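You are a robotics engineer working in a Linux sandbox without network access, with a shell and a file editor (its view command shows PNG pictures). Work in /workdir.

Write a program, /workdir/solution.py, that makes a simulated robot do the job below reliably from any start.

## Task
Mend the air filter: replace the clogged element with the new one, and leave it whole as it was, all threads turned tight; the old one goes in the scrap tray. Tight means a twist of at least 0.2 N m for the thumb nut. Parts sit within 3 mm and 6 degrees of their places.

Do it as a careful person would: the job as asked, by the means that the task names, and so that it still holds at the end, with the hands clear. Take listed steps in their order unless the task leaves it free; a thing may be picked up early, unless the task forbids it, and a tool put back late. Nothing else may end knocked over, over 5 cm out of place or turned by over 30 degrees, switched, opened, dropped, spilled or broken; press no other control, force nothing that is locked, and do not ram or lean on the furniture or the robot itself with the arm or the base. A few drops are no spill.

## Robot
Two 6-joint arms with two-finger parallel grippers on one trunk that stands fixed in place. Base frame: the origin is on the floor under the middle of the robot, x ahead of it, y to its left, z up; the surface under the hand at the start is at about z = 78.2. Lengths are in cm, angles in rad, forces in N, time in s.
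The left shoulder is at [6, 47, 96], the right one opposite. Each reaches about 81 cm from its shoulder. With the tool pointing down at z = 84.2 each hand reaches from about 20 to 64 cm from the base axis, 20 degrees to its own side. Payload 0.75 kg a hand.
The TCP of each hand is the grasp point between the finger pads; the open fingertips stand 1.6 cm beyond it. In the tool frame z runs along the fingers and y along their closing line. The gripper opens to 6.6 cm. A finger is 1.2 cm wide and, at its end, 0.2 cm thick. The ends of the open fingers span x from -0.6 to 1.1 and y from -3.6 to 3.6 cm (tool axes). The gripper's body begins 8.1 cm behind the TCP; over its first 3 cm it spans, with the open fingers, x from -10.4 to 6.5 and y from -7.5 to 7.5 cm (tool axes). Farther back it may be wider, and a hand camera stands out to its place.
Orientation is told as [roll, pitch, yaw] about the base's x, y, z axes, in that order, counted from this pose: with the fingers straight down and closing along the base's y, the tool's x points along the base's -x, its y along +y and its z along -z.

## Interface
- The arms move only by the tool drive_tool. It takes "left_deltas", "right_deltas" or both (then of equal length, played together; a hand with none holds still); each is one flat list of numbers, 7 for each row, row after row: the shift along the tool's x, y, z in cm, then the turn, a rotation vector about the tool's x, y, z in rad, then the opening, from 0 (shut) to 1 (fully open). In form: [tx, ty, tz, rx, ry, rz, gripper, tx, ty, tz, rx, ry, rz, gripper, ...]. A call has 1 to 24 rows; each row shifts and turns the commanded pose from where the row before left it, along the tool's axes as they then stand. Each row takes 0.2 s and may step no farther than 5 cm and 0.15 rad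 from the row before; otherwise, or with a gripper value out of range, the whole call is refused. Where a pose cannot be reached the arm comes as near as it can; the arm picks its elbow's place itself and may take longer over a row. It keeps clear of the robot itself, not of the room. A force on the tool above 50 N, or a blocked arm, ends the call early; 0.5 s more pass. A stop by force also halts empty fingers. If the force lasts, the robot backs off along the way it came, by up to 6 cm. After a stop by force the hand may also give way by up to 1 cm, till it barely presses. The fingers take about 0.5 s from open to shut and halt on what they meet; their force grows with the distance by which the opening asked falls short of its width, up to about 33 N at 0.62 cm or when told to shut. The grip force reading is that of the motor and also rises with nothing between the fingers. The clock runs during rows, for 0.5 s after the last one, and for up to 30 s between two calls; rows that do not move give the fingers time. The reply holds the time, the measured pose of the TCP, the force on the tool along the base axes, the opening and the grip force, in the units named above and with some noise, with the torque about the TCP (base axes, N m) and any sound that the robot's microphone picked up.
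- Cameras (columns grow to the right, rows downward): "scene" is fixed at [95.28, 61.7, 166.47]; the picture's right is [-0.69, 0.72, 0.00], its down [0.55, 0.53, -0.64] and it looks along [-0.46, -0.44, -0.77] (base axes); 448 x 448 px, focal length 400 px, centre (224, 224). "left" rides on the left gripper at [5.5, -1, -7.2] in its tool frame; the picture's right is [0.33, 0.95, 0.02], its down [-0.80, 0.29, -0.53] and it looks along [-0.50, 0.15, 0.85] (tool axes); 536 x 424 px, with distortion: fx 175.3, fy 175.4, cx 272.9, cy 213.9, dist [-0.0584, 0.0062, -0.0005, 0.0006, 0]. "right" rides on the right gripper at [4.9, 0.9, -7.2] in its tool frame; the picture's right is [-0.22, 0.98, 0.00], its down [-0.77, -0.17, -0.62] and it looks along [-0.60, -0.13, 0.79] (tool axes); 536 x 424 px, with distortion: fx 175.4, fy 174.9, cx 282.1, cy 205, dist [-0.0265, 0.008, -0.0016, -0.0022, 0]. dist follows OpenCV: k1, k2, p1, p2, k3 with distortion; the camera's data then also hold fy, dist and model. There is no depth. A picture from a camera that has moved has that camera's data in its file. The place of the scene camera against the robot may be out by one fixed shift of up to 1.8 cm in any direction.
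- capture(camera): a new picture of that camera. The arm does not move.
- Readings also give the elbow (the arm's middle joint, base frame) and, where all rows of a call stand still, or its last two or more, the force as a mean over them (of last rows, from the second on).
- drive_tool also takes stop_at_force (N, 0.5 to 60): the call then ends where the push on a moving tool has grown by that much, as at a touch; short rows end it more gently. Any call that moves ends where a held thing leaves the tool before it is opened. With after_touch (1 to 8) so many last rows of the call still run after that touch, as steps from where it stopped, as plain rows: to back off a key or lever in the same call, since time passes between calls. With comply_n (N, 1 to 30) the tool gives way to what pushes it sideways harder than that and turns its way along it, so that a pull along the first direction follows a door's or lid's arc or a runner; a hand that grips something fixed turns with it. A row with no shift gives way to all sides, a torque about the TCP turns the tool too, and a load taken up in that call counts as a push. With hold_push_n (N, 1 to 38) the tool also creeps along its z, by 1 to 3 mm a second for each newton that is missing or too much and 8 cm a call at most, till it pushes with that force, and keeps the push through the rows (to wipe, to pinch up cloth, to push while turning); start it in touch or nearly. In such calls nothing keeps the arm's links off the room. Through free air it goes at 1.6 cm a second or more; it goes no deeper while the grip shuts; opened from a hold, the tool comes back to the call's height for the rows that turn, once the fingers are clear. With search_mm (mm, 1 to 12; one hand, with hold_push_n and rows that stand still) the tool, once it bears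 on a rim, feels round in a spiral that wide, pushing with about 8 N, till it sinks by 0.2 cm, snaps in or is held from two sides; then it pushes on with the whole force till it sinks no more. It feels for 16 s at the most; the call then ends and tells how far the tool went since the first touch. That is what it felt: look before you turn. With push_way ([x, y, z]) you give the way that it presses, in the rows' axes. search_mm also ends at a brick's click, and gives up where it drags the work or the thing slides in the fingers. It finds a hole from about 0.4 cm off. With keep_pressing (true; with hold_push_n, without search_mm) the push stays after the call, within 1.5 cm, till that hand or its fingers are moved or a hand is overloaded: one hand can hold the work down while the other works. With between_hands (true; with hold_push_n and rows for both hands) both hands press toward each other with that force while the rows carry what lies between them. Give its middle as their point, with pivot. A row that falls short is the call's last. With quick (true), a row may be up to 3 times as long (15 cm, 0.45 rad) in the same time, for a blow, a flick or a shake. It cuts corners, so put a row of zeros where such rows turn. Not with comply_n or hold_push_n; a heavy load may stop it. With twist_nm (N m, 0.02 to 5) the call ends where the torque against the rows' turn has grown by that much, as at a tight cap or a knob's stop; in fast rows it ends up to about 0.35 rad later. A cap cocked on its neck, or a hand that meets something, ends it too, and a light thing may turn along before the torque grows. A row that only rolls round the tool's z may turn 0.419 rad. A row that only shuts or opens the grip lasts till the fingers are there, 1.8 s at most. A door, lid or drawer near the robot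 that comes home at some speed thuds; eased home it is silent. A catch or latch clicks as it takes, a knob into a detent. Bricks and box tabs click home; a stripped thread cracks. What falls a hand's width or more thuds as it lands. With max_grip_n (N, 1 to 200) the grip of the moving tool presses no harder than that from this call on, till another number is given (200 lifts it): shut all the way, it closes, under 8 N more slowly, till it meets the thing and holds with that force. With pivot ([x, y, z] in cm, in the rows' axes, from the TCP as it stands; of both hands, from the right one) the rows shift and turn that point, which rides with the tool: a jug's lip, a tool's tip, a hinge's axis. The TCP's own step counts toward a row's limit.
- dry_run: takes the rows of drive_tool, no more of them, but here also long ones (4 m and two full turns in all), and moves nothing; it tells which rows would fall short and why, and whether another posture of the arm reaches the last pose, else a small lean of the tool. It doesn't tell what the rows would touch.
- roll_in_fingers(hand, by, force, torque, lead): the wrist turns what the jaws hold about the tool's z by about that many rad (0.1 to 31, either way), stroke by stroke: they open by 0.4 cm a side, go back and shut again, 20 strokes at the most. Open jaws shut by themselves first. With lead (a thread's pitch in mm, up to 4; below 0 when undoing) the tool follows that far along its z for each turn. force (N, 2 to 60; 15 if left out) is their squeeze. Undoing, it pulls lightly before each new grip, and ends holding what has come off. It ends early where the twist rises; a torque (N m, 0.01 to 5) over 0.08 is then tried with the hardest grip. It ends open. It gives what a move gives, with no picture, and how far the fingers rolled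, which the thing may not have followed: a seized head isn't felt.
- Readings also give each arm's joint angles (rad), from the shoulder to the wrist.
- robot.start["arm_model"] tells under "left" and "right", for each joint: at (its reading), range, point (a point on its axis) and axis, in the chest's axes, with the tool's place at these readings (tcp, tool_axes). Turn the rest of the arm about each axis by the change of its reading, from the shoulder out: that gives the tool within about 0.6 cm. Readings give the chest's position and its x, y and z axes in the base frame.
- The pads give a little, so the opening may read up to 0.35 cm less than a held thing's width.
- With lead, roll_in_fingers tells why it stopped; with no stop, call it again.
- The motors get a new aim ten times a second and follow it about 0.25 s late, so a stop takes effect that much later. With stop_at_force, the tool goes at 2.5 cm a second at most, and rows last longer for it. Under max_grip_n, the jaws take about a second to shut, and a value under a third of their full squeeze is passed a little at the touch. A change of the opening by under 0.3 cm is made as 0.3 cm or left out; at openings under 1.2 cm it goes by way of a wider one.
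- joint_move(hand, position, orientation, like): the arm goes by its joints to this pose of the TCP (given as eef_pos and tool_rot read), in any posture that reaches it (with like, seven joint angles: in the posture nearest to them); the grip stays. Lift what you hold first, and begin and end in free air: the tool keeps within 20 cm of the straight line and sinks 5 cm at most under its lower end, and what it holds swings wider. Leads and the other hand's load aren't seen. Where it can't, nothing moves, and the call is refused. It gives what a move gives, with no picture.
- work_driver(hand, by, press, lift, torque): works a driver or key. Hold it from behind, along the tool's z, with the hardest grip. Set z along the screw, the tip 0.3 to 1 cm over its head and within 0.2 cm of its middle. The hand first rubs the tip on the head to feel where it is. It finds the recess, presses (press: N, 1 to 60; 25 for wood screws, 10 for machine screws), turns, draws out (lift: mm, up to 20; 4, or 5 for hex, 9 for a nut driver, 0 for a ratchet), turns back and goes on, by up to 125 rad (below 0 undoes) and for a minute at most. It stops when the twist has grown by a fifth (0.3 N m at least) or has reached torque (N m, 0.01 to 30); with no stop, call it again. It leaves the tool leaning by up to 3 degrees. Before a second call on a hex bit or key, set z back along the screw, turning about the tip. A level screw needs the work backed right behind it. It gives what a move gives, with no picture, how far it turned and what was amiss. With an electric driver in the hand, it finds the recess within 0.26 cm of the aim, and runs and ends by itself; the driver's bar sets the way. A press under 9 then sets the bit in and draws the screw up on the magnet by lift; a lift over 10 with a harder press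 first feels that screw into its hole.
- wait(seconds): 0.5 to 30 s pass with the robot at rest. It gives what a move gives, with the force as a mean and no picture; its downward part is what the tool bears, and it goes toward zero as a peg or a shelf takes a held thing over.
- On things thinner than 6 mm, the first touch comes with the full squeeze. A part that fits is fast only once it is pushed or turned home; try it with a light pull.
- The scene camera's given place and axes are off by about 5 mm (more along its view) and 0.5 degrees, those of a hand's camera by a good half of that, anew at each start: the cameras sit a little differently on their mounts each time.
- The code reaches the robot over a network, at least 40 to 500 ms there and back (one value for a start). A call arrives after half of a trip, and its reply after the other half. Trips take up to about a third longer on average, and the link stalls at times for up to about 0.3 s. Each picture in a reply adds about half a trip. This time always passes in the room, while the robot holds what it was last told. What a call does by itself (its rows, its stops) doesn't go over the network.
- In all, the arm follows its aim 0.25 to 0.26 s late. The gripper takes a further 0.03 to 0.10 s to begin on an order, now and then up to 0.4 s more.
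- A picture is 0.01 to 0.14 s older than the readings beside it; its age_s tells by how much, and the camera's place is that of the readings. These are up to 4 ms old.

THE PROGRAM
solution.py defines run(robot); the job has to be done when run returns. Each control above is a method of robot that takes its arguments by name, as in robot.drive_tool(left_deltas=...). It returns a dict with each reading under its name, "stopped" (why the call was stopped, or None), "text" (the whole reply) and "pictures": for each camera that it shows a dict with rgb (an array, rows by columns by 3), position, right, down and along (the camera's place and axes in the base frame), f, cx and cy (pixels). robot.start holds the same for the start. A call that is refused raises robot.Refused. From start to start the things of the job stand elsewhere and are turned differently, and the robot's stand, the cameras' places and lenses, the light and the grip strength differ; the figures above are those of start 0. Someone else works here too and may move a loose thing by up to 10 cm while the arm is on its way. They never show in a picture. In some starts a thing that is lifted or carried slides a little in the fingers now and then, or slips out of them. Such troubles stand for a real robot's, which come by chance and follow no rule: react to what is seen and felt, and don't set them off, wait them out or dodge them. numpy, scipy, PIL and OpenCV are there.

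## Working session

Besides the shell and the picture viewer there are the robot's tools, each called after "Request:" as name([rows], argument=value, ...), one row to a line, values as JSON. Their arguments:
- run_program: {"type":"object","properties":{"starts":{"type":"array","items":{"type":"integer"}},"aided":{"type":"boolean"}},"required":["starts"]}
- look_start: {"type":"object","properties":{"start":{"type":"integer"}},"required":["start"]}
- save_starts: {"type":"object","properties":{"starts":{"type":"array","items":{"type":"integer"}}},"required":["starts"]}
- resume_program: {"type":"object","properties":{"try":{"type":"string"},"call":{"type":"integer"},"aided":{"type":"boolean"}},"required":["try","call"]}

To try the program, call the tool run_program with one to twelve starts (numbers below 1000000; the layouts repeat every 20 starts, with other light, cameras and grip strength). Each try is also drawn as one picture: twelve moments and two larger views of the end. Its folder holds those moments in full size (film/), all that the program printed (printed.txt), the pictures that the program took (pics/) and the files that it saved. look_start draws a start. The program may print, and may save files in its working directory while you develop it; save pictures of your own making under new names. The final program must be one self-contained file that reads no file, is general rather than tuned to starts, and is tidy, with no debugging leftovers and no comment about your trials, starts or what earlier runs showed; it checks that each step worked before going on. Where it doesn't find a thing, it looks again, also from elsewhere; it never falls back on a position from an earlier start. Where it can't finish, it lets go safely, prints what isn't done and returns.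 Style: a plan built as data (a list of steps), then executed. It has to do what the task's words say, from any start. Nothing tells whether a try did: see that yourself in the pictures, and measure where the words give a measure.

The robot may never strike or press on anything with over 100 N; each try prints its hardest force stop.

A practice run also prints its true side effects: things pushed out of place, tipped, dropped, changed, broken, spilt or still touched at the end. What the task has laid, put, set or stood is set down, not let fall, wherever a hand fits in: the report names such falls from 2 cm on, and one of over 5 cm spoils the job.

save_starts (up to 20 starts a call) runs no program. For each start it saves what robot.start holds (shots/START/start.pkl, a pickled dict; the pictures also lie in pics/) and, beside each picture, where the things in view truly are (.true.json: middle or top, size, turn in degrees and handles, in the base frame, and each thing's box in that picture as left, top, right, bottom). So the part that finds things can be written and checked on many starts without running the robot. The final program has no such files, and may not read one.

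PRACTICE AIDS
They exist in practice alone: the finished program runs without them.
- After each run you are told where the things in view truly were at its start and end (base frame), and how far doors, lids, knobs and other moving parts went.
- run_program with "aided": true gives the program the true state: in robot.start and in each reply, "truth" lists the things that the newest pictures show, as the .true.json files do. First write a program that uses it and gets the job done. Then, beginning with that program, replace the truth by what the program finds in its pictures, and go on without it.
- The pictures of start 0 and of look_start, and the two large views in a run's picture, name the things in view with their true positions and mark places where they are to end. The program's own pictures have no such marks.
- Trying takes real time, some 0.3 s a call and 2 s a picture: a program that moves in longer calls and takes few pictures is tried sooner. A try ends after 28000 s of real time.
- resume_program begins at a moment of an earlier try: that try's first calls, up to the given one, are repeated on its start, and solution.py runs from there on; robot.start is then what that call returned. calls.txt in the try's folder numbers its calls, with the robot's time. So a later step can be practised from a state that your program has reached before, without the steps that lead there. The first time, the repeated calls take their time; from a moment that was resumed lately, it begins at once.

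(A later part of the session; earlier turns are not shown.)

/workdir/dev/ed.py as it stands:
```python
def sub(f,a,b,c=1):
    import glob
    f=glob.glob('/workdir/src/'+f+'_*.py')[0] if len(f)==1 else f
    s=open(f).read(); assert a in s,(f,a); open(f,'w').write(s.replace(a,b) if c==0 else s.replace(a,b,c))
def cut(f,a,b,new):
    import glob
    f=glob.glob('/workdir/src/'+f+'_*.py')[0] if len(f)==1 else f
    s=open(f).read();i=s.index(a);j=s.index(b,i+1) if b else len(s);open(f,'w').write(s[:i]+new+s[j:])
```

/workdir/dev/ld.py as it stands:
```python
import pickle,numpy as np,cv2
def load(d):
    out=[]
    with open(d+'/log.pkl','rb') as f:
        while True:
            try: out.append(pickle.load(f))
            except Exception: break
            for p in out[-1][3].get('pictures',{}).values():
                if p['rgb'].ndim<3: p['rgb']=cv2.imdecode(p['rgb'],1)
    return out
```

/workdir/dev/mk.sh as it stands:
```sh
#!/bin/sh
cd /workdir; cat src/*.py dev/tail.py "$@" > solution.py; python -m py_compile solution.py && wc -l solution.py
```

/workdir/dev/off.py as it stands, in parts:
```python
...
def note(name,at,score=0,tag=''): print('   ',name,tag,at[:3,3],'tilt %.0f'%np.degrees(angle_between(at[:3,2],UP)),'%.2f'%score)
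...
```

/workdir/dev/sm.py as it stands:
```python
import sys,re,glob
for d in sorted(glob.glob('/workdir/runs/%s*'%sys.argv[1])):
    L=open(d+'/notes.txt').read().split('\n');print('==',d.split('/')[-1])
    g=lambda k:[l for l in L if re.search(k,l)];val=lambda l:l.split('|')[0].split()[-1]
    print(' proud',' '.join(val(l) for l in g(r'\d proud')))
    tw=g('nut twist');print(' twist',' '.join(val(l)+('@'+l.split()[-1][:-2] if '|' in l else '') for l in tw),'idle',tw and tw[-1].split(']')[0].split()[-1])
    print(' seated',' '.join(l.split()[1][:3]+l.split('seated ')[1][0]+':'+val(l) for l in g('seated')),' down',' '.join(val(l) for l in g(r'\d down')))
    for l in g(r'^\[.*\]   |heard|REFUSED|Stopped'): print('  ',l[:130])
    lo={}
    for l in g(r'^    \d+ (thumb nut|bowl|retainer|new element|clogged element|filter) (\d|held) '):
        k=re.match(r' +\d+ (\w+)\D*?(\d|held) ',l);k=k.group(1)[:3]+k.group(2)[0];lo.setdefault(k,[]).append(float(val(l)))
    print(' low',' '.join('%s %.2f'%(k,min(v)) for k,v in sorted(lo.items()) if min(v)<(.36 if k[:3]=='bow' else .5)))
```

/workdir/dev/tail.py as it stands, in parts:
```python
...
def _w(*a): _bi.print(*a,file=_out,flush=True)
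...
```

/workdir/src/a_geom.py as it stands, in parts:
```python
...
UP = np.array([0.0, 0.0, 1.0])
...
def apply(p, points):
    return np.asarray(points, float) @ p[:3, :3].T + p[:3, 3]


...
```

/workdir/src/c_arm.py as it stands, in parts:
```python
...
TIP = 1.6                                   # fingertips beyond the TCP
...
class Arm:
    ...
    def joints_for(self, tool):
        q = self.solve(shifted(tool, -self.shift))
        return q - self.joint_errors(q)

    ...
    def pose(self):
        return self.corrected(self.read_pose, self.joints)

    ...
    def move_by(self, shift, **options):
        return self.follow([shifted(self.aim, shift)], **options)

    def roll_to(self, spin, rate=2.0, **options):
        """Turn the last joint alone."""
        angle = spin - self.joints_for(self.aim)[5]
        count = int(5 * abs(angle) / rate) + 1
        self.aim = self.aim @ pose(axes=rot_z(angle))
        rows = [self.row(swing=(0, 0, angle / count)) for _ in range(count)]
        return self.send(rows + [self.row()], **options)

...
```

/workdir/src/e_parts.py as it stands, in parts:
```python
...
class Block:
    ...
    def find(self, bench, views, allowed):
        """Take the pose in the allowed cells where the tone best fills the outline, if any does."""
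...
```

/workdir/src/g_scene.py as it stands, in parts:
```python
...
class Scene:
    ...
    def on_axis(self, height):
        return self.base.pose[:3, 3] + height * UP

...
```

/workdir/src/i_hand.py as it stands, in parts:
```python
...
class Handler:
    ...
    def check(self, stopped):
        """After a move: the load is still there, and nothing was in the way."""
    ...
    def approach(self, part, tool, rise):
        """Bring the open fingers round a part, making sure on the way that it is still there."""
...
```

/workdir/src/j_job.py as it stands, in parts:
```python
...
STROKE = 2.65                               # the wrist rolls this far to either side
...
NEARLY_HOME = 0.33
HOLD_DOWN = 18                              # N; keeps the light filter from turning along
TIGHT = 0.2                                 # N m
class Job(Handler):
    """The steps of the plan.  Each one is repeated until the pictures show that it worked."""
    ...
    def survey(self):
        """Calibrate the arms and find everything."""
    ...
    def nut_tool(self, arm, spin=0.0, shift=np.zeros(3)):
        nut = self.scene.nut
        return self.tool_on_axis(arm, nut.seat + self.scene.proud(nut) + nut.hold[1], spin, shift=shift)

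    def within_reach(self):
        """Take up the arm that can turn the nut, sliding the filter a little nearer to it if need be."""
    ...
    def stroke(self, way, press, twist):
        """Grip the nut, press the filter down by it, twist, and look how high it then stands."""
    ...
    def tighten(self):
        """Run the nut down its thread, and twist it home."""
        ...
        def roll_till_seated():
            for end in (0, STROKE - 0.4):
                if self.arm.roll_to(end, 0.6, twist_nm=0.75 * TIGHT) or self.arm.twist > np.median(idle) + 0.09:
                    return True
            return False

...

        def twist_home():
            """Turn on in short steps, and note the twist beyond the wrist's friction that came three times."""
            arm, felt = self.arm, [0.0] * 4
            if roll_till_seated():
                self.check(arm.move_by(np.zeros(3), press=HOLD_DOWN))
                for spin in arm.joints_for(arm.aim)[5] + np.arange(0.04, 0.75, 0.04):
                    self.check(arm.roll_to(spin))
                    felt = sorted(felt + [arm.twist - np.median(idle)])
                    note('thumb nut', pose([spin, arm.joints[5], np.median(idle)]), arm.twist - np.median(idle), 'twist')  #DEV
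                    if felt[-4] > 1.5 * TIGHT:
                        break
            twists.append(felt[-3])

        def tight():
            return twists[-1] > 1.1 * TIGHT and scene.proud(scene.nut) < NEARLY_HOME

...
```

```bash
cd /workdir && python dev/sm.py 023; cat dev/nn.py; cat dev/rd.py; cat dev/tw.py
```

```text
== 023_start42
 proud 0.10 0.24 0.31 0.41 0.53 0.64 0.76 0.81 0.80 0.72 0.60 0.49 0.43 0.29 0.22 0.11 0.01 -0.01
 twist 0.20@-161 0.28@-163 0.13@-165 0.18@-167 0.22@-169 0.25@-171 0.28@-174 0.26@-175 0.35@-177 0.35@-179 0.42@179 0.46@178 idle 0.1
 seated new0:0.00 ret0:1.95 ret1:0.01 bow0:0.46 bow1:1.70 bow2:1.69 bow3:0.45 bow4:0.51 bow5:1.61 bow0:1.56 bow1:0.43 bow2:0.39 bow3:-0.19 thu0:0.00  down -0.00 0.07 -0.12 0.03 0.11
   [526 t700 r851]   the bowl does not go over the stud
 low bow1 0.28 bowh 0.33 ret1 0.49
== 023_start43
 proud 0.01 0.14 0.16 0.29 0.41 0.48 0.53 0.57 0.58 0.44 0.41 0.27 0.20 0.08 -0.01 -0.09 -0.10
 twist 0.24@-62 0.31@-64 0.40@-66 0.44@-68 0.51@-70 idle 0.09
 seated new0:-0.23 ret0:-0.17 bow0:0.26 bow1:-0.08 thu0:-0.09  down -0.20 -0.32 -0.35 -0.04
 low clo1 0.41 fil1 0.47 ret1 0.47
== 023_start44
 proud 0.04 0.13 0.26 0.38 0.47 0.53 0.68 0.75 0.70 0.62 0.52 0.41 0.34 0.24 0.13 0.03 -0.06
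 twist 0.21@-165 0.27@-167 0.32@-169 0.35@-171 0.35@-173 0.45@-174 idle 0.1
 seated new0:-0.13 ret0:-0.09 bow0:0.00 thu0:-0.10  down -0.02 -0.02 0.03 -0.10
 low ret1 0.42
== 023_start45
 proud 0.14 0.27 0.37 0.45 0.55 0.61 0.66 0.65 0.54 0.47 0.37 0.24 0.16 0.09 -0.02 -0.08
 twist 0.30@29 0.34@27 0.38@26 0.45@24 0.45@23 idle 0.09
 seated new0:-0.07 ret0:-0.07 bow0:0.01 thu0:-0.05  down 0.04 0.04 0.04
   [186 t264 r362]   the left arm stopped: stopped (left hand): the held thing left the tool; the commanded pose is now the measured 
   [188 t269 r365]   the thumb nut slipped out of the fingers
 low 
== 023_start46
 proud 0.05 0.15 0.25 0.34 0.45 0.55 0.58 0.62 0.63 0.48 0.41 0.30 0.20 0.10 -0.02 -0.07
 twist 0.18@98 0.20@96 0.25@94 0.27@93 0.29@91 0.31@89 0.32@88 0.36@87 0.32@86 idle 0.09
 seated new0:-0.11 ret0:-0.16 bow0:-0.00 thu0:-0.01  down -0.05 -0.00 -0.07 -0.05
 low 
== 023_start52
 proud 0.06 0.21 0.27 0.40 0.50 0.59 0.62 0.58 0.52 0.38 0.27 0.17 0.06 -0.05 -0.00
 twist 0.23@136 0.29@134 0.20@132 0.26@130 0.27@128 0.29@127 0.34@125 0.36@123 0.49@121 0.44@119 idle 0.08
 seated new0:-0.12 ret0:-0.07 bow0:0.38 bow1:-0.07 thu0:-0.02  down -0.04 -0.06 -0.19 0.05
     REFUSED 216 joint_move it found no way there; nothing moved
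     REFUSED 510 joint_move it found no way there; nothing moved
 low bowh 0.34 ret1 0.45
== 023_start53
 proud 0.28 0.38 0.49 0.61 0.66 0.71 0.72 0.60 0.51 0.45 0.34 0.24 0.12 0.05 -0.03 -0.10
 twist 0.15@58 0.11@58 0.15@56 0.15@54 0.16@52 0.20@50 0.20@48 0.23@46 0.24@44 0.19@42 0.26@40 0.25@37 0.25@36 0.24@33 0.26@31 0.23@29 0.24@27 0.22@25 idle 0.08
 seated new0:-0.11 ret0:-0.18 bow0:0.01 thu0:0.05  down 0.03 0.03 -0.27 0.06
     REFUSED 330 joint_move it found no way there; nothing moved
 low ret1 0.47
== 023_start55
 proud 0.12 0.24 0.32 0.40 0.49 0.65 0.71 0.82 0.84 0.79 0.74 0.65 0.49 0.41 0.33 0.24 0.14 0.03 0.04
 twist 0.27@-116 0.08@-118 0.28@-120 0.33@-122 0.30@-124 0.27@-127 0.25@-129 0.30@-131 0.29@-133 0.29@-135 0.32@-137 0.30@-140 idle 0.1
 seated new0:0.01 ret0:-0.05 bow0:0.09 thu0:0.07  down 0.19 0.06 0.12 -0.13
     REFUSED 468 joint_move it found no way there; nothing moved
 low ret1 0.47
import sys,re
# nt.py run [from to] : condensed notes
a,b=(int(sys.argv[2]),int(sys.argv[3])) if len(sys.argv)>2 else (0,99999);st=[];n=0
for l in open('/workdir/runs/%s/notes.txt'%sys.argv[1]):
    l=re.sub(r' +',' ',l.strip()).replace('[ ','[').replace(' ]',']');m=re.match(r'\[?(\d+)',l);n=int(m.group(1)) if m else n
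    if not a<=n<=b or re.match(r'\d+ (filter \d|thumb nut 3 )',l) and float(l.split('|')[0].split()[-1])>.45: continue
    if ' step ' in l:
        v=list(map(float,l.split('[')[1].split(']')[0].split()));st.append('%.2f/%d'%(v[2],100*(v[0]**2+v[1]**2)**.5));f=l.split()[-1];continue
    if st: print('  steps',' '.join(st),'F',f);st=[]
    print(l.replace(' tilt ',' t').replace('| true ','| ').replace(' yaw ',' y')[:200])
import pickle,sys,numpy as np
np.set_printoptions(precision=2,suppress=True)
f=open('/workdir/runs/%s/log.pkl'%sys.argv[1],'rb');a,b=map(int,sys.argv[2:4]);nm=sys.argv[4] if len(sys.argv)>4 else '';print('==',sys.argv[1]);h='left'
while 1:
    try: n,name,kw,r=pickle.load(f)
    except EOFError: break
    if n>b: break
    if n<a: continue
    if name=='capture':
        print(n,'cap',[(t['centre'],t['foot_top_z'][0],t['tilt'],t['yaw']) for t in r.get('truth',[]) if nm and nm in t['name']]);continue
    if 'refused' in r: print(n,'refused',np.array(kw['position']),np.array(kw['like']));continue
    h=kw.get('hand') or ('left' if 'left_deltas' in kw else 'right');rows=np.reshape(kw.get(h+'_deltas',[0]*7),(-1,7))
    print(n,name[:5],rows[:,:3].sum(0),'%.2f'%rows[:,5].sum(),rows[-1,6],'->',r[h+'_eef_pos'],'F',r[h+'_ft_force'],'w',r[h+'_gripper_width'],r[h+'_gripper_force'],r[h+'_joint angles'] if name[0]=='j' else '','STOP' if r['stopped'] else '')
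import sys,re;sys.path.insert(0,'dev')
from ld import load
import numpy as np
from scipy.spatial.transform import Rotation as R
for s in sys.argv[1:]:
    d='runs/'+s;ns=[int(l.split()[0]) for l in open(d+'/notes.txt') if 'nut twist' in l];print('==',s)
    T={};want=set(k for n in ns for k in range(n-5,n+2))
    for n,name,kw,r in load(d):
        for t in r.get('truth') or []: T[t['name']]=t
        if n in want and name=='drive_tool':
            h='left' if 'left_deltas' in kw else 'right';z=R.from_euler('xyz',r[h+'_tool_rot']).as_matrix()@[0,0,-1]
            t=T['thumb nut'];print(n,'q6 %.2f'%r[h+'_joint angles'][6],'z %.2f'%r[h+'_eef_pos'][2],'F',np.round(r[h+'_ft_force']).astype(int),'tw %.2f'%-(np.array(r[h+'_moment'])@z),'w',r[h+'_gripper_width'],round(r[h+'_gripper_force']),'nut',t['foot_top_z'][0],int(t['yaw']),'bowl',int(T['filter bowl']['yaw']),'base',int(T['air filter base']['yaw']),'STOP' if r['stopped'] else '')
```

```bash
cd /workdir && python dev/tw.py 023_start53 023_start55 023_start46 023_start43
```

```text
== 023_start53
573 q6 2.65 z 91.48 F [-3  4 -3] tw -0.04 w 4.96 0 nut 89.6 166 bowl -101 base -112 
574 q6 2.65 z 91.48 F [-3  3  0] tw -0.06 w 2.72 33 nut 89.6 166 bowl -101 base -112 
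575 q6 2.65 z 91.46 F [ 4 -5 15] tw -0.03 w 2.72 33 nut 89.6 166 bowl -101 base -112 
576 q6 0.69 z 91.37 F [-4  5  0] tw -0.19 w 2.7 33 nut 89.5 57 bowl -100 base -110 STOP
577 q6 0.70 z 91.35 F [ 4 -6 14] tw -0.20 w 2.7 33 nut 89.5 58 bowl -100 base -110 
578 q6 0.68 z 91.34 F [ 4 -5 12] tw 0.23 w 2.69 33 nut 89.5 58 bowl -100 base -110 
579 q6 0.64 z 91.32 F [ 3 -3 11] tw 0.19 w 2.67 33 nut 89.5 58 bowl -100 base -110 
580 q6 0.60 z 91.31 F [ 3 -5 11] tw 0.23 w 2.65 33 nut 89.5 56 bowl -100 base -110 
581 q6 0.56 z 91.31 F [ 3 -4 11] tw 0.23 w 2.65 33 nut 89.5 54 bowl -100 base -110 
582 q6 0.52 z 91.31 F [ 3 -4 12] tw 0.24 w 2.65 33 nut 89.5 52 bowl -100 base -110 
583 q6 0.48 z 91.30 F [ 4 -5 12] tw 0.28 w 2.65 33 nut 89.5 50 bowl -100 base -110 
584 q6 0.44 z 91.30 F [ 3 -4 11] tw 0.28 w 2.65 33 nut 89.5 48 bowl -100 base -110 
585 q6 0.40 z 91.30 F [ 3 -4 11] tw 0.31 w 2.65 33 nut 89.5 46 bowl -101 base -111 
586 q6 0.36 z 91.29 F [ 3 -4 12] tw 0.32 w 2.65 33 nut 89.5 44 bowl -103 base -113 
587 q6 0.33 z 91.29 F [ 2 -5 12] tw 0.27 w 2.65 33 nut 89.5 42 bowl -104 base -115 
588 q6 0.28 z 91.28 F [ 3 -4 12] tw 0.34 w 2.65 33 nut 89.5 40 bowl -106 base -117 
589 q6 0.24 z 91.28 F [ 4 -5 13] tw 0.33 w 2.65 33 nut 89.5 37 bowl -108 base -119 
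590 q6 0.20 z 91.28 F [ 2 -4 12] tw 0.33 w 2.65 33 nut 89.5 36 bowl -110 base -121 
591 q6 0.16 z 91.28 F [ 4 -5 14] tw 0.32 w 2.65 34 nut 89.5 33 bowl -112 base -123 
592 q6 0.12 z 91.27 F [ 3 -4 12] tw 0.34 w 2.65 33 nut 89.5 31 bowl -114 base -125 
593 q6 0.08 z 91.27 F [ 4 -5 14] tw 0.31 w 2.65 34 nut 89.5 29 bowl -116 base -127 
594 q6 0.04 z 91.27 F [ 4 -5 14] tw 0.32 w 2.65 34 nut 89.5 27 bowl -119 base -129 
595 q6 0.01 z 91.27 F [ 4 -5 13] tw 0.30 w 2.65 33 nut 89.5 25 bowl -120 base -131 
596 q6 -0.01 z 91.27 F [0 0 0] tw 0.17 w 2.65 33 nut 89.5 24 bowl -121 base -132 
== 023_start55
591 q6 2.65 z 90.35 F [-3  3  0] tw 0.08 w 5.0 0 nut 88.4 -43 bowl 120 base -113 
592 q6 2.65 z 90.35 F [-3  3  0] tw 0.07 w 2.75 33 nut 88.4 -43 bowl 120 base -113 
593 q6 2.65 z 90.35 F [ 2 -3 18] tw 0.03 w 2.75 33 nut 88.4 -43 bowl 120 base -113 
594 q6 1.15 z 90.08 F [-1  2  1] tw -0.26 w 2.67 31 nut 88.3 -116 bowl 120 base -113 STOP
595 q6 1.16 z 90.09 F [ 1 -1  9] tw -0.25 w 2.67 30 nut 88.3 -116 bowl 120 base -113 
596 q6 1.14 z 90.08 F [ 2 -4 13] tw 0.38 w 2.67 30 nut 88.3 -116 bowl 119 base -113 
597 q6 1.10 z 90.07 F [ 1 -2 10] tw 0.18 w 2.67 31 nut 88.3 -118 bowl 118 base -115 
598 q6 1.06 z 90.05 F [ 0 -1 11] tw 0.38 w 2.67 30 nut 88.3 -120 bowl 117 base -116 
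599 q6 1.02 z 90.04 F [ 2 -2 13] tw 0.43 w 2.67 31 nut 88.3 -122 bowl 115 base -118 
600 q6 0.99 z 90.03 F [ 2 -4 13] tw 0.41 w 2.67 31 nut 88.3 -124 bowl 113 base -120 
601 q6 0.94 z 90.02 F [ 3 -4 13] tw 0.37 w 2.67 31 nut 88.3 -127 bowl 111 base -122 
602 q6 0.90 z 90.01 F [ 1 -2 12] tw 0.35 w 2.67 31 nut 88.3 -129 bowl 108 base -124 
603 q6 0.86 z 90.01 F [ 0  1 12] tw 0.40 w 2.67 31 nut 88.3 -131 bowl 106 base -127 
604 q6 0.82 z 90.00 F [ 1 -2 12] tw 0.39 w 2.67 31 nut 88.3 -133 bowl 104 base -129 
605 q6 0.79 z 90.01 F [ 1 -3 13] tw 0.39 w 2.67 31 nut 88.3 -135 bowl 102 base -131 
606 q6 0.75 z 90.00 F [ 2 -4 12] tw 0.42 w 2.67 32 nut 88.3 -137 bowl 100 base -133 
607 q6 0.70 z 89.99 F [ 1 -3 12] tw 0.41 w 2.67 31 nut 88.3 -140 bowl 98 base -135 
608 q6 0.70 z 89.97 F [ 3 -6  2] tw 0.18 w 2.67 30 nut 88.3 -140 bowl 98 base -135 
== 023_start46
563 q6 2.64 z 91.53 F [ 8 -7  2] tw -0.01 w 2.83 33 nut 89.5 -47 bowl 116 base -63 
564 q6 2.64 z 91.50 F [ 7 -7 16] tw -0.01 w 2.83 32 nut 89.5 -47 bowl 116 base -63 
565 q6 0.01 z 91.40 F [ 5 -5 16] tw 0.11 w 2.83 33 nut 89.5 162 bowl 116 base -63 
566 q6 -1.38 z 91.16 F [-6  5  0] tw -0.23 w 2.76 30 nut 89.5 100 bowl 116 base -63 STOP
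567 q6 -1.38 z 91.14 F [ 6 -5 13] tw -0.12 w 2.76 30 nut 89.5 100 bowl 116 base -63 
568 q6 -1.40 z 91.14 F [ 3 -5 13] tw 0.27 w 2.76 30 nut 89.5 98 bowl 116 base -63 
569 q6 -1.45 z 91.14 F [ 6 -6 14] tw 0.29 w 2.76 30 nut 89.5 96 bowl 116 base -63 
570 q6 -1.48 z 91.14 F [ 6 -5 14] tw 0.34 w 2.76 30 nut 89.5 94 bowl 116 base -63 
571 q6 -1.52 z 91.14 F [-6  7  9] tw 0.36 w 2.76 30 nut 89.5 93 bowl 116 base -63 
572 q6 -1.55 z 91.14 F [ 0  0 10] tw 0.38 w 2.76 31 nut 89.5 91 bowl 116 base -63 
573 q6 -1.59 z 91.15 F [ 6 -6 14] tw 0.40 w 2.77 31 nut 89.5 89 bowl 116 base -63 
574 q6 -1.64 z 91.16 F [-4  4  8] tw 0.41 w 2.77 30 nut 89.5 88 bowl 116 base -63 
575 q6 -1.67 z 91.16 F [-5  5  8] tw 0.45 w 2.77 30 nut 89.5 87 bowl 116 base -63 
576 q6 -1.71 z 91.15 F [ 6 -6 14] tw 0.41 w 2.77 30 nut 89.5 86 bowl 116 base -63 
577 q6 -1.72 z 91.17 F [ 4 -4  0] tw 0.20 w 2.77 30 nut 89.5 86 bowl 116 base -63 
== 023_start43
590 q6 2.65 z 91.84 F [ 2 -2 -1] tw -0.10 w 2.74 33 nut 89.5 -48 bowl -147 base -27 
591 q6 2.65 z 91.81 F [ 4 -6 14] tw -0.05 w 2.74 34 nut 89.5 -48 bowl -147 base -27 
592 q6 2.41 z 91.83 F [ 3 -2  5] tw -0.28 w 2.74 33 nut 89.5 -62 bowl -147 base -27 STOP
593 q6 2.42 z 91.80 F [-1  0 12] tw -0.30 w 2.74 33 nut 89.5 -61 bowl -147 base -27 
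594 q6 2.41 z 91.81 F [ 0 -2 11] tw 0.33 w 2.74 33 nut 89.5 -62 bowl -147 base -27 
595 q6 2.37 z 91.80 F [ 0 -1 11] tw 0.41 w 2.74 33 nut 89.5 -64 bowl -147 base -27 
596 q6 2.34 z 91.80 F [ 0 -1 12] tw 0.49 w 2.74 34 nut 89.5 -66 bowl -147 base -27 
597 q6 2.30 z 91.80 F [ 2 -3 13] tw 0.53 w 2.74 33 nut 89.5 -68 bowl -147 base -27 
598 q6 2.26 z 91.80 F [ 2 -4 13] tw 0.60 w 2.74 33 nut 89.5 -70 bowl -147 base -27 
599 q6 2.25 z 91.83 F [ 1 -3  2] tw 0.44 w 2.74 33 nut 89.5 -71 bowl -147 base -27 
```

```bash
cd /workdir && cat dev/x4.py dev/ed.py dev/ld.py dev/off.py
```

```text
def _run(robot):
    j=Job(robot);j.survey();sc=j.scene;j.find(sc.nut);T=robot.truth
    def st(k): _w('C',k,'%d'%((T['thumb nut']['yaw']-T['air filter base']['yaw']+180)%360-180),T['air filter base']['yaw'],T['air filter base']['centre'])
    st('start');j.within_reach();a=j.arm;st('shift')
    j.approach(sc.nut,j.nut_tool(a,STROKE),2.5)
    j.stroke(-1,HOLD_DOWN,lambda:a.roll_to(0.3));a.move_by(2*UP);st('loose')
    j.tighten();st('tight')
def sub(f,a,b,c=1):
    import glob
    f=glob.glob('/workdir/src/'+f+'_*.py')[0] if len(f)==1 else f
    s=open(f).read(); assert a in s,(f,a); open(f,'w').write(s.replace(a,b) if c==0 else s.replace(a,b,c))
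def cut(f,a,b,new):
    import glob
    f=glob.glob('/workdir/src/'+f+'_*.py')[0] if len(f)==1 else f
    s=open(f).read();i=s.index(a);j=s.index(b,i+1) if b else len(s);open(f,'w').write(s[:i]+new+s[j:])
import pickle,numpy as np,cv2
def load(d):
    out=[]
    with open(d+'/log.pkl','rb') as f:
        while True:
            try: out.append(pickle.load(f))
            except Exception: break
            for p in out[-1][3].get('pictures',{}).values():
                if p['rgb'].ndim<3: p['rgb']=cv2.imdecode(p['rgb'],1)
    return out
import sys,glob,pickle,time,types
sys.path.insert(0,'/workdir/dev')
from ld import load
from PIL import Image
for f in sorted(glob.glob('/workdir/src/*.py')): exec(compile(open(f).read(),f,'exec'))
np.set_printoptions(precision=2,suppress=True,linewidth=200)
def replay(d):
    L=load(d);rb=types.SimpleNamespace(start=L[0][3]);arms={h:Arm(rb,h) for h in ('left','right')};views=[];T={}
    for n,name,kw,r in L:
        for t in r.get('truth') or []: T[t['name']]=t
        if 'left_eef_pos' in r:
            for a in arms.values(): a.reading=r
        if name=='capture' and kw['camera']!='scene':
            rb.capture=lambda camera:r;v=arms[kw['camera']].photo();v.call=n;v.truth=dict(T);views.append(v)
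    for a in arms.values():
        ms=[inverse(v.tool)@v.told for v in views if v.arm is a][:9]
        a.told_mount=pose(np.mean([m[:3,3] for m in ms],0),Rotation.from_matrix([m[:3,:3] for m in ms]).mean().as_matrix());a.robot=None;a.reading=None
    return list(arms.values()),views,T
def overlay(v,items,centre,half=45,z=4,gamma=.8):
    c=np.round(v.project(centre)).astype(int);M=np.array([[z,0,-(c[0]-half)*z+(z-1)/2],[0,z,-(c[1]-half)*z+(z-1)/2]],float);n=int(2*half*z)
    im=cv2.warpAffine((255*(v.rgb/255.)**gamma).astype(np.uint8),M,(n,n),flags=cv2.INTER_CUBIC)
    for k,(part,at) in enumerate(items):
        for u in part.edges(v,at)[1]:
            q=np.round(M@np.r_[u,1]).astype(int);im[max(0,q[1]):max(0,q[1]+2),max(0,q[0]):max(0,q[0]+2)]=[(0,255,0),(255,0,255),(0,255,255),(255,0,0)][k%4]
    return im
def sheet(ims,cols,out='/workdir/pics/a.png'):
    h=max(i.shape[0] for i in ims);w=max(i.shape[1] for i in ims);S=np.zeros((h*((len(ims)+cols-1)//cols),w*cols,3),np.uint8)
    for k,i in enumerate(ims): S[h*(k//cols):h*(k//cols)+i.shape[0],w*(k%cols):w*(k%cols)+i.shape[1]]=i
    Image.fromarray(S).save(out)

def note(name,at,score=0,tag=''): print('   ',name,tag,at[:3,3],'tilt %.0f'%np.degrees(angle_between(at[:3,2],UP)),'%.2f'%score)
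TN={'thumb nut':'thumb nut','bowl':'filter bowl','retainer':'element retainer','clogged element':'clogged element','new element':'new element'}
def restore(d):
    """scene, views by call, offset truth->my frame"""
    arms,views,T=replay(d);st=pickle.load(open(d+'/state.pkl','rb'));b=Bench();b.height=st['height'];b.tones=st['tones'].astype(np.float32);b.bare=st['bare']
    for a,k in zip(arms,st['arms']): a.__dict__.update(k)
    for v in views: v.arm.place_view(v)
    sc=Scene(b,views[:18]);t=views[17].truth.get('air filter base');off=None
    if t: off=sc.base.pose[:3,3]-np.r_[t['centre'][:2],t['foot_top_z'][0]]
    sc.final=st['poses'];sc.arms=arms
    return sc,{v.call:v for v in views},off
def true_pose(sc,v,name,off):
    t=v.truth[TN[name]];return pose(np.array(t['centre'])+off-sc.parts[name].height/2*UP)
```

```bash
cd /workdir/dev && python - <<'E'
from ed import *
cut('j','        def twist_home():','        def tight():','''        def twist_home():
            """Turn on in short steps, and note the twist beyond the wrist's friction that came three times."""
            arm, felt = self.arm, [0.0] * 6
            if roll_till_seated():
                self.check(arm.move_by(np.zeros(3), press=HOLD_FAST))
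                for spin in arm.joints_for(arm.aim)[5] + np.arange(0.04, 0.75, 0.04):
                    self.check(arm.roll_to(spin))
                    felt = sorted(felt + [arm.twist - np.median(idle)])
                    note('thumb nut', pose([arm.reading[arm.name + '_ft_force'][2], apply(arm.pose, TIP * UP)[2] - scene.on_axis(scene.nut.seat)[2], np.median(idle)]), arm.twist - np.median(idle), 'twist')  #DEV
                    if felt[-3] > 1.6 * TIGHT or felt[-6] > 1.2 * TIGHT:
                        break
            twists.append(felt[-3])

''')
sub('j',"HOLD_DOWN = 18                              # N; keeps the light filter from turning along","HOLD_DOWN, HOLD_FAST = 18, 28               # N; keep the light filter from turning along")
E
cat > x5.py <<'E'
def _run(robot):
    j=Job(robot);j.survey();sc=j.scene;j.find(sc.nut);T=robot.truth
    rel=lambda:(T['thumb nut']['yaw']-T['air filter base']['yaw']+180)%360-180
    def st(k): _w('C',k,'%d'%rel(),T['air filter base']['yaw'],T['air filter base']['centre'])
    st('start');j.within_reach();a=j.arm;st('shift')
    j.approach(sc.nut,j.nut_tool(a,STROKE),2.5)
    def slow():
        o=[]
        for s in np.arange(STROKE-.07,STROKE-.9,-.07):
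            a.roll_to(s);o.append('%d@%d'%(-100*a.twist,rel()))
        a.roll_to(0.3);_w('C break',*o,'idle %d'%(-100*a.twist),'F',a.reading[a.name+'_ft_force'][2])
    j.stroke(-1,HOLD_DOWN,slow);a.move_by(2*UP);st('loose')
    j.tighten();st('tight')
    j.approach(sc.nut,j.nut_tool(a,-STROKE),2.5)
    def fr():
        o=[];b=T['air filter base']['yaw']
        for s in np.arange(-STROKE+.1,-STROKE+.8,.1):
            a.roll_to(s);o.append('%d@%d'%(100*a.twist,T['air filter base']['yaw']-b))
        _w('C slide',*o,'F',a.reading[a.name+'_ft_force'][2])
    j.stroke(1,8,fr)
E
cd ..; dev/mk.sh dev/x5.py
```

```text
1906 solution.py
```

Request:
run_program(starts=[53,55,46,47,48,49,50,51], aided=true)

```text
start 53: the program ran to its end; ended at 299 s after 221 calls; force stops 0; side effects: the hand isn't clear of af bowl; picture: runs/024_start53/film.png
truly, at the start (base frame, cm): air filter base middle [44.3, 3.3, 84.7], turned -112.0 degrees; new element middle [47.6, 24.3, 82.1], turned -74.0 degrees; element retainer middle [44.3, 3.3, 88.2], turned -112.0 degrees; filter bowl middle [44.3, 3.3, 86.0], turned -112.0 degrees; thumb nut middle [44.3, 3.3, 90.5], turned -56.0 degrees; clogged element middle [44.3, 3.3, 85.0], turned -112.0 degrees; scrap top [40.6, -27.2, 79.1], turned -94.0 degrees; spares board middle [47.4, 22.1, 79.2], turned -79.0 degrees; scrap tray middle [40.6, -27.2, 80.2], turned -94.0 degrees; air filter leaflet middle [49.9, 53.2, 92.2], turned -93.0 degrees; mixing cup middle [64.8, 37.6, 80.8], turned -139.0 degrees; used cotton swab middle [68.0, 17.2, 78.9], turned -89.0 degrees; air hose middle [69.3, 7.5, 79.6]
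truly, at the end (base frame, cm): air filter base middle [42.5, 5.6, 84.7], turned -155.0 degrees; new element middle [47.6, 24.3, 82.1], turned -74.0 degrees; element retainer middle [42.5, 5.6, 88.2], turned -154.0 degrees; filter bowl middle [42.6, 5.5, 86.0], turned -103.0 degrees; thumb nut middle [42.5, 5.6, 90.2], turned -162.0 degrees; clogged element middle [42.5, 5.6, 85.0], turned -154.0 degrees; scrap top [40.6, -27.2, 79.1], turned -94.0 degrees; spares board middle [47.4, 22.1, 79.2], turned -79.0 degrees; air hose middle [69.3, 7.5, 79.6]; used cotton swab middle [68.0, 17.2, 78.9], turned -89.0 degrees; scrap tray middle [40.6, -27.2, 80.2], turned -94.0 degrees; sponge middle [82.3, 6.1, 80.4]; paper towel middle [78.4, -14.9, 78.9], its own corners [[75.4, -3.2, 79.2], [69.8, -23.2, 79.4], [81.3, -26.5, 79.3], [86.9, -6.7, 79.7]], 100% lying open; airbrush needle stop middle [61.9, -31.7, 79.3], turned to 0.0 degrees (shut 0.0, open 360.0)
truly, parts that move: airbrush needle stop turns from 0 (shut) to 360 (open) degrees: 0 at the start, 0 to 0 on the way, 0 at the end

start 55: the program ran to its end; ended at 235 s after 160 calls; force stops 0; side effects: the hand isn't clear of af keeper; picture: runs/024_start55/film.png
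truly, at the start (base frame, cm): air filter base middle [40.7, 8.1, 83.5], turned -113.0 degrees; new element middle [52.8, 21.3, 80.8], turned -116.0 degrees; element retainer middle [40.7, 8.1, 87.1], turned -113.0 degrees; filter bowl middle [40.7, 8.1, 84.8], turned -113.0 degrees; thumb nut middle [40.7, 8.1, 89.1], turned -113.0 degrees; clogged element middle [40.7, 8.1, 83.8], turned -113.0 degrees; scrap top [41.0, -15.6, 77.9], turned -114.0 degrees; scrap tray middle [41.0, -15.6, 78.9], turned -114.0 degrees; spares board middle [49.9, 23.3, 77.9], turned -125.0 degrees; air filter leaflet middle [54.3, 53.8, 90.7], turned -90.0 degrees; used cotton swab middle [69.1, 16.3, 77.7], turned -88.0 degrees; mixing cup middle [71.2, 39.9, 79.4], turned -114.0 degrees; air hose middle [68.6, 7.4, 78.3]; airbrush needle stop middle [63.9, -32.7, 78.0], turned to 0.0 degrees (shut 0.0, open 360.0)
truly, at the end (base frame, cm): air filter base middle [40.8, 8.2, 83.5], turned -147.0 degrees; new element middle [52.8, 21.3, 80.8], turned -116.0 degrees; element retainer middle [40.8, 8.2, 87.1], turned -147.0 degrees; filter bowl middle [40.8, 8.2, 84.8], turned -157.0 degrees; thumb nut middle [40.8, 8.2, 89.1], turned -156.0 degrees; clogged element middle [40.8, 8.2, 83.8], turned -147.0 degrees; scrap top [41.0, -15.6, 77.9], turned -114.0 degrees; spares board middle [49.9, 23.3, 77.9], turned -125.0 degrees; scrap tray middle [41.0, -15.6, 78.9], turned -114.0 degrees; air hose middle [68.6, 7.4, 78.3]; used cotton swab middle [69.1, 16.3, 77.7], turned -88.0 degrees; sponge middle [83.6, 5.4, 79.1]
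truly, parts that move: airbrush needle stop turns from 0 (shut) to 360 (open) degrees: 0 at the start, 0 to 0 on the way, 0 at the end

start 46: the program ran to its end; ended at 222 s after 167 calls; force stops 0; side effects: af bowl is still touched; picture: runs/024_start46/film.png
truly, at the start (base frame, cm): air filter base middle [46.5, 6.6, 84.5], turned -63.0 degrees; new element middle [48.4, 24.0, 81.8], turned -82.0 degrees; element retainer middle [46.5, 6.6, 88.1], turned -63.0 degrees; filter bowl middle [46.5, 6.6, 85.8], turned -63.0 degrees; thumb nut middle [46.5, 6.6, 90.2], turned -63.0 degrees; clogged element middle [46.5, 6.6, 84.8], turned -63.0 degrees; scrap top [49.2, -16.4, 78.7], turned -77.0 degrees; scrap tray middle [49.2, -16.4, 79.7], turned -77.0 degrees; spares board middle [48.4, 22.9, 78.8], turned -86.0 degrees; air filter leaflet middle [41.3, 58.1, 92.4], turned -79.0 degrees; used cotton swab middle [67.9, 28.1, 78.5], turned -77.0 degrees
truly, at the end (base frame, cm): air filter base middle [46.5, 6.6, 84.5], turned -64.0 degrees; new element middle [48.4, 24.0, 81.8], turned -82.0 degrees; element retainer middle [46.5, 6.6, 88.1], turned -64.0 degrees; filter bowl middle [46.5, 6.6, 85.8], turned -64.0 degrees; thumb nut middle [46.5, 6.6, 90.2], turned -80.0 degrees; clogged element middle [46.5, 6.6, 84.8], turned -64.0 degrees; scrap top [49.2, -16.4, 78.7], turned -77.0 degrees; spares board middle [48.4, 22.9, 78.8], turned -86.0 degrees; scrap tray middle [49.2, -16.4, 79.7], turned -77.0 degrees; air hose middle [72.0, 19.2, 79.1]; used cotton swab middle [67.9, 28.1, 78.5], turned -77.0 degrees; airbrush needle stop middle [72.0, -21.0, 78.8], turned to 0.0 degrees (shut 0.0, open 360.0); paper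 towel middle [84.7, -1.2, 78.5], its own corners [[79.4, 9.6, 78.8], [78.0, -11.1, 78.9], [90.0, -12.0, 78.8], [91.3, 8.6, 79.3]], 100% lying open; sponge middle [84.2, 20.2, 79.9]
truly, parts that move: airbrush needle stop turns from 0 (shut) to 360 (open) degrees: 0 at the start, 0 to 0 on the way, 0 at the end; airbrush air button slides from 0 (shut) to 2 (open) mm: -0 at the start, -0 to -0 on the way, -0 at the end

start 47: the program ran to its end; ended at 261 s after 205 calls; force stops 0; side effects: the hand isn't clear of af bowl; picture: runs/024_start47/film.png
truly, at the start (base frame, cm): air filter base middle [47.9, 5.2, 83.4], turned -78.0 degrees; new element middle [58.1, 25.4, 80.6], turned -155.0 degrees; element retainer middle [47.9, 5.2, 87.1], turned -78.0 degrees; filter bowl middle [47.9, 5.2, 84.8], turned -78.0 degrees; thumb nut middle [47.9, 5.2, 89.4], turned 27.0 degrees; clogged element middle [47.9, 5.2, 83.7], turned -78.0 degrees; scrap top [48.3, -22.5, 77.5], turned -100.0 degrees; scrap tray middle [48.3, -22.5, 78.6], turned -100.0 degrees; spares board middle [59.9, 27.2, 77.6], turned -103.0 degrees
truly, at the end (base frame, cm): air filter base middle [46.3, 7.2, 83.4], turned -101.0 degrees; new element middle [58.1, 25.4, 80.6], turned -155.0 degrees; element retainer middle [46.3, 7.2, 87.1], turned -101.0 degrees; filter bowl middle [46.3, 7.3, 84.8], turned -96.0 degrees; thumb nut middle [46.3, 7.2, 89.2], turned -122.0 degrees; clogged element middle [46.3, 7.2, 83.7], turned -101.0 degrees; scrap top [48.3, -22.5, 77.5], turned -100.0 degrees; spares board middle [59.9, 27.2, 77.6], turned -103.0 degrees; scrap tray middle [48.3, -22.5, 78.6], turned -100.0 degrees; air hose middle [76.8, 7.1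, 78.0]; used cotton swab middle [77.1, 16.9, 77.3], turned -100.0 degrees; airbrush needle stop middle [61.3, -29.8, 77.7], turned to 0.0 degrees (shut 0.0, open 360.0); paper towel middle [80.9, -16.6, 77.3], its own corners [[80.3, -4.6, 77.6], [70.8, -23.0, 77.8], [81.4, -28.6, 77.7], [90.8, -10.3, 78.1]], 100% lying open; sponge middle [88.9, 3.2, 78.7]
truly, parts that move: airbrush needle stop turns from 0 (shut) to 360 (open) degrees: 0 at the start, 0 to 0 on the way, 0 at the end

start 48: the program ran to its end; ended at 309 s after 212 calls; force stops 0; side effects: the hand isn't clear of af nut; picture: runs/024_start48/film.png
truly, at the start (base frame, cm): air filter base middle [47.1, 6.0, 84.1], turned -116.0 degrees; new element middle [45.5, 25.2, 81.4], turned -108.0 degrees; element retainer middle [47.1, 6.0, 87.7], turned -116.0 degrees; filter bowl middle [47.1, 6.0, 85.5], turned -116.0 degrees; thumb nut middle [47.1, 6.0, 90.0], turned 160.0 degrees; clogged element middle [47.1, 6.0, 84.4], turned -116.0 degrees; scrap top [40.0, -15.1, 78.3], turned -65.0 degrees; scrap tray middle [40.0, -15.1, 79.4], turned -65.0 degrees; spares board middle [46.0, 24.6, 78.4], turned -96.0 degrees; airbrush needle stop middle [57.1, -31.8, 78.5], turned to 0.0 degrees (shut 0.0, open 360.0); air hose middle [64.9, 7.6, 78.8]; used cotton swab middle [63.1, 17.1, 78.2], turned -89.0 degrees
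truly, at the end (base frame, cm): air filter base middle [44.6, 6.2, 84.1], turned -138.0 degrees; new element middle [45.5, 25.2, 81.4], turned -108.0 degrees; element retainer middle [44.6, 6.2, 87.7], turned -143.0 degrees; filter bowl middle [44.7, 6.2, 85.4], turned -112.0 degrees; thumb nut middle [44.6, 6.2, 89.8], turned -164.0 degrees; clogged element middle [44.5, 6.2, 84.4], turned -140.0 degrees; scrap top [40.0, -15.1, 78.3], turned -65.0 degrees; spares board middle [46.0, 24.6, 78.4], turned -96.0 degrees; air hose middle [64.9, 7.6, 78.8]; scrap tray middle [40.0, -15.1, 79.4], turned -65.0 degrees; used cotton swab middle [63.1, 17.1, 78.2], turned -89.0 degrees; sponge middle [77.4, 6.0, 79.6]; paper towel middle [73.6, -15.0, 78.1], its own corners [[70.6, -3.3, 78.5], [65.0, -23.3, 78.6], [76.5, -26.6, 78.5], [82.1, -6.8, 79.0]], 100% lying open; airbrush needle stop middle [57.1, -31.8, 78.5], turned to 0.0 degrees (shut 0.0, open 360.0); nozzle cap middle [86.3, 9.1, 90.3], turned -78.0 degrees; nozzle cap middle [86.4, 3.1, 90.3], turned -88.0 degrees
truly, parts that move: airbrush needle stop turns from 0 (shut) to 360 (open) degrees: 0 at the start, 0 to 0 on the way, 0 at the end

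start 49: the program ran to its end; ended at 267 s after 184 calls; force stops 0; side effects: the hand isn't clear of af base; picture: runs/024_start49/film.png
truly, at the start (base frame, cm): air filter base middle [49.6, -11.7, 84.9], turned -117.0 degrees; new element middle [43.9, 13.2, 82.1], turned -108.0 degrees; element retainer middle [49.6, -11.7, 88.4], turned -117.0 degrees; filter bowl middle [49.6, -11.7, 86.2], turned -117.0 degrees; thumb nut middle [49.6, -11.7, 90.6], turned -177.0 degrees; clogged element middle [49.6, -11.7, 85.1], turned -117.0 degrees; scrap top [46.0, -32.7, 79.1], turned -89.0 degrees; spares board middle [43.3, 15.3, 79.2], turned -115.0 degrees; scrap tray middle [46.0, -32.7, 80.2], turned -89.0 degrees; airbrush needle stop middle [63.2, -36.9, 79.3], turned to 0.0 degrees (shut 0.0, open 360.0)
truly, at the end (base frame, cm): air filter base middle [49.6, -11.7, 84.9], turned -117.0 degrees; new element middle [43.9, 13.2, 82.1], turned -108.0 degrees; element retainer middle [49.6, -11.8, 88.4], turned -117.0 degrees; filter bowl middle [49.5, -11.8, 86.2], turned -38.0 degrees; thumb nut middle [49.6, -11.7, 90.5], turned -144.0 degrees; clogged element middle [49.6, -11.8, 85.1], turned -117.0 degrees; scrap top [46.0, -32.7, 79.1], turned -89.0 degrees; scrap tray middle [46.0, -32.7, 80.2], turned -89.0 degrees; air hose middle [69.3, 2.2, 79.6]; air filter leaflet middle [44.0, 46.7, 92.7], turned -85.0 degrees; airbrush needle stop middle [63.2, -36.9, 79.3], turned to 0.0 degrees (shut 0.0, open 360.0); spares board middle [43.3, 15.3, 79.2], turned -115.0 degrees; paper towel middle [79.0, -19.3, 78.9], its own corners [[75.5, -7.8, 79.2], [70.7, -28.0, 79.4], [82.4, -30.8, 79.3], [87.1, -10.8, 79.7]],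 100% lying open; airbrush middle [62.6, -43.3, 79.6], turned -84.0 degrees; sponge middle [81.9, 1.8, 80.4]; small tip cap middle [85.9, -18.7, 79.7], turned -90.0 degrees
truly, parts that move: airbrush needle stop turns from 0 (shut) to 360 (open) degrees: 0 at the start, 0 to 0 on the way, 0 at the end; airbrush air button slides from 0 (shut) to 2 (open) mm: -0 at the start, -0 to -0 on the way, -0 at the end

start 50: the program ran to its end; ended at 249 s after 190 calls; force stops 0; side effects: af bowl is still touched; picture: runs/024_start50/film.png
truly, at the start (base frame, cm): air filter base middle [36.5, 8.0, 83.7], turned -148.0 degrees; new element middle [39.7, 28.5, 81.1], turned -100.0 degrees; element retainer middle [36.5, 8.0, 87.2], turned -148.0 degrees; filter bowl middle [36.5, 8.0, 85.0], turned -148.0 degrees; thumb nut middle [36.5, 8.0, 89.3], turned 56.0 degrees; clogged element middle [36.5, 8.0, 83.9], turned -148.0 degrees; scrap top [42.6, -16.0, 78.1], turned -54.0 degrees; scrap tray middle [42.6, -16.0, 79.2], turned -54.0 degrees; spares board middle [38.1, 27.8, 78.2], turned -58.0 degrees; airbrush needle stop middle [60.5, -26.4, 78.3], turned to 0.0 degrees (shut 0.0, open 360.0); air filter leaflet middle [37.0, 59.4, 90.1], turned -82.0 degrees; air hose middle [64.4, 13.2, 78.6]; used cotton swab middle [60.9, 22.9, 78.0], turned -82.0 degrees
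truly, at the end (base frame, cm): air filter base middle [36.5, 8.1, 83.7], turned -148.0 degrees; new element middle [39.7, 28.5, 81.1], turned -100.0 degrees; element retainer middle [36.5, 8.1, 87.2], turned -149.0 degrees; filter bowl middle [36.5, 8.0, 85.0], turned -151.0 degrees; thumb nut middle [36.5, 8.1, 89.1], turned 169.0 degrees; clogged element middle [36.4, 8.1, 83.9], turned -149.0 degrees; scrap top [42.6, -16.0, 78.1], turned -54.0 degrees; spares board middle [38.1, 27.8, 78.2], turned -58.0 degrees; scrap tray middle [42.6, -16.0, 79.2], turned -54.0 degrees; used cotton swab middle [60.9, 22.9, 78.0], turned -82.0 degrees; air hose middle [64.4, 13.2, 78.6]; sponge middle [76.4, 13.5, 79.4]; paper towel middle [74.9, -7.8, 77.9], its own corners [[70.6, 3.5, 78.3], [67.3, -17.0, 78.4], [79.2, -19.0, 78.3], [82.4, 1.4, 78.8]], 100% lying open; airbrush needle stop middle [60.5, -26.4, 78.3], turned to 0.0 degrees (shut 0.0, open 360.0)
truly, parts that move: airbrush needle stop turns from 0 (shut) to 360 (open) degrees: 0 at the start, 0 to 0 on the way, 0 at the end; airbrush paint lever turns from 0 (shut) to 22 (open) degrees: -0 at the start, -0 to -0 on the way, -0 at the end; airbrush air button slides from 0 (shut) to 2 (open) mm: -0 at the start, -0 to -0 on the way, -0 at the end

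start 51: the program ran to its end; ended at 201 s after 159 calls; force stops 0; side effects: the hand isn't clear of af nut; picture: runs/024_start51/film.png
truly, at the start (base frame, cm): air filter base middle [42.1, -6.1, 83.3], turned -72.0 degrees; new element middle [42.0, 16.0, 80.7], turned -139.0 degrees; element retainer middle [42.1, -6.1, 86.9], turned -72.0 degrees; filter bowl middle [42.1, -6.1, 84.6], turned -72.0 degrees; thumb nut middle [42.1, -6.1, 88.8], turned -72.0 degrees; clogged element middle [42.1, -6.1, 83.6], turned -72.0 degrees; scrap top [39.9, -26.3, 77.7], turned -80.0 degrees; spares board middle [39.6, 11.6, 77.7], turned -104.0 degrees; scrap tray middle [39.9, -26.3, 78.7], turned -80.0 degrees; used cotton swab middle [64.3, 14.0, 77.5], turned -81.0 degrees; air hose middle [67.5, 3.6, 78.2]; air filter leaflet middle [38.9, 48.6, 91.0], turned -89.0 degrees
truly, at the end (base frame, cm): air filter base middle [42.1, -6.1, 83.3], turned -72.0 degrees; new element middle [42.0, 16.0, 80.7], turned -139.0 degrees; element retainer middle [42.1, -6.1, 86.9], turned -72.0 degrees; filter bowl middle [42.1, -6.1, 84.6], turned -72.0 degrees; thumb nut middle [42.1, -6.1, 88.8], turned -102.0 degrees; clogged element middle [42.1, -6.1, 83.6], turned -72.0 degrees; scrap top [39.9, -26.3, 77.7], turned -80.0 degrees; spares board middle [39.6, 11.6, 77.7], turned -104.0 degrees; scrap tray middle [39.9, -26.3, 78.7], turned -80.0 degrees; air hose middle [67.5, 3.6, 78.2]; air filter leaflet middle [38.9, 48.6, 91.0], turned -89.0 degrees; used cotton swab middle [64.3, 14.0, 77.5], turned -81.0 degrees; airbrush needle stop middle [64.5, -35.3, 77.8], turned to 0.0 degrees (shut 0.0, open 360.0); paper towel middle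 [78.7, -16.5, 77.5], its own corners [[74.3, -5.3, 77.8], [71.2, -25.9, 77.9], [83.1, -27.7, 77.8], [86.1, -7.3, 78.3]], 100% lying open; sponge middle [79.9, 4.8, 78.9]; airbrush middle [64.4, -41.8, 78.2], turned -79.0 degrees
truly, parts that move: airbrush needle stop turns from 0 (shut) to 360 (open) degrees: 0 at the start, 0 to 0 on the way, 0 at the end; airbrush air button slides from 0 (shut) to 2 (open) mm: -0 at the start, -0 to -0 on the way, -0 at the end
```

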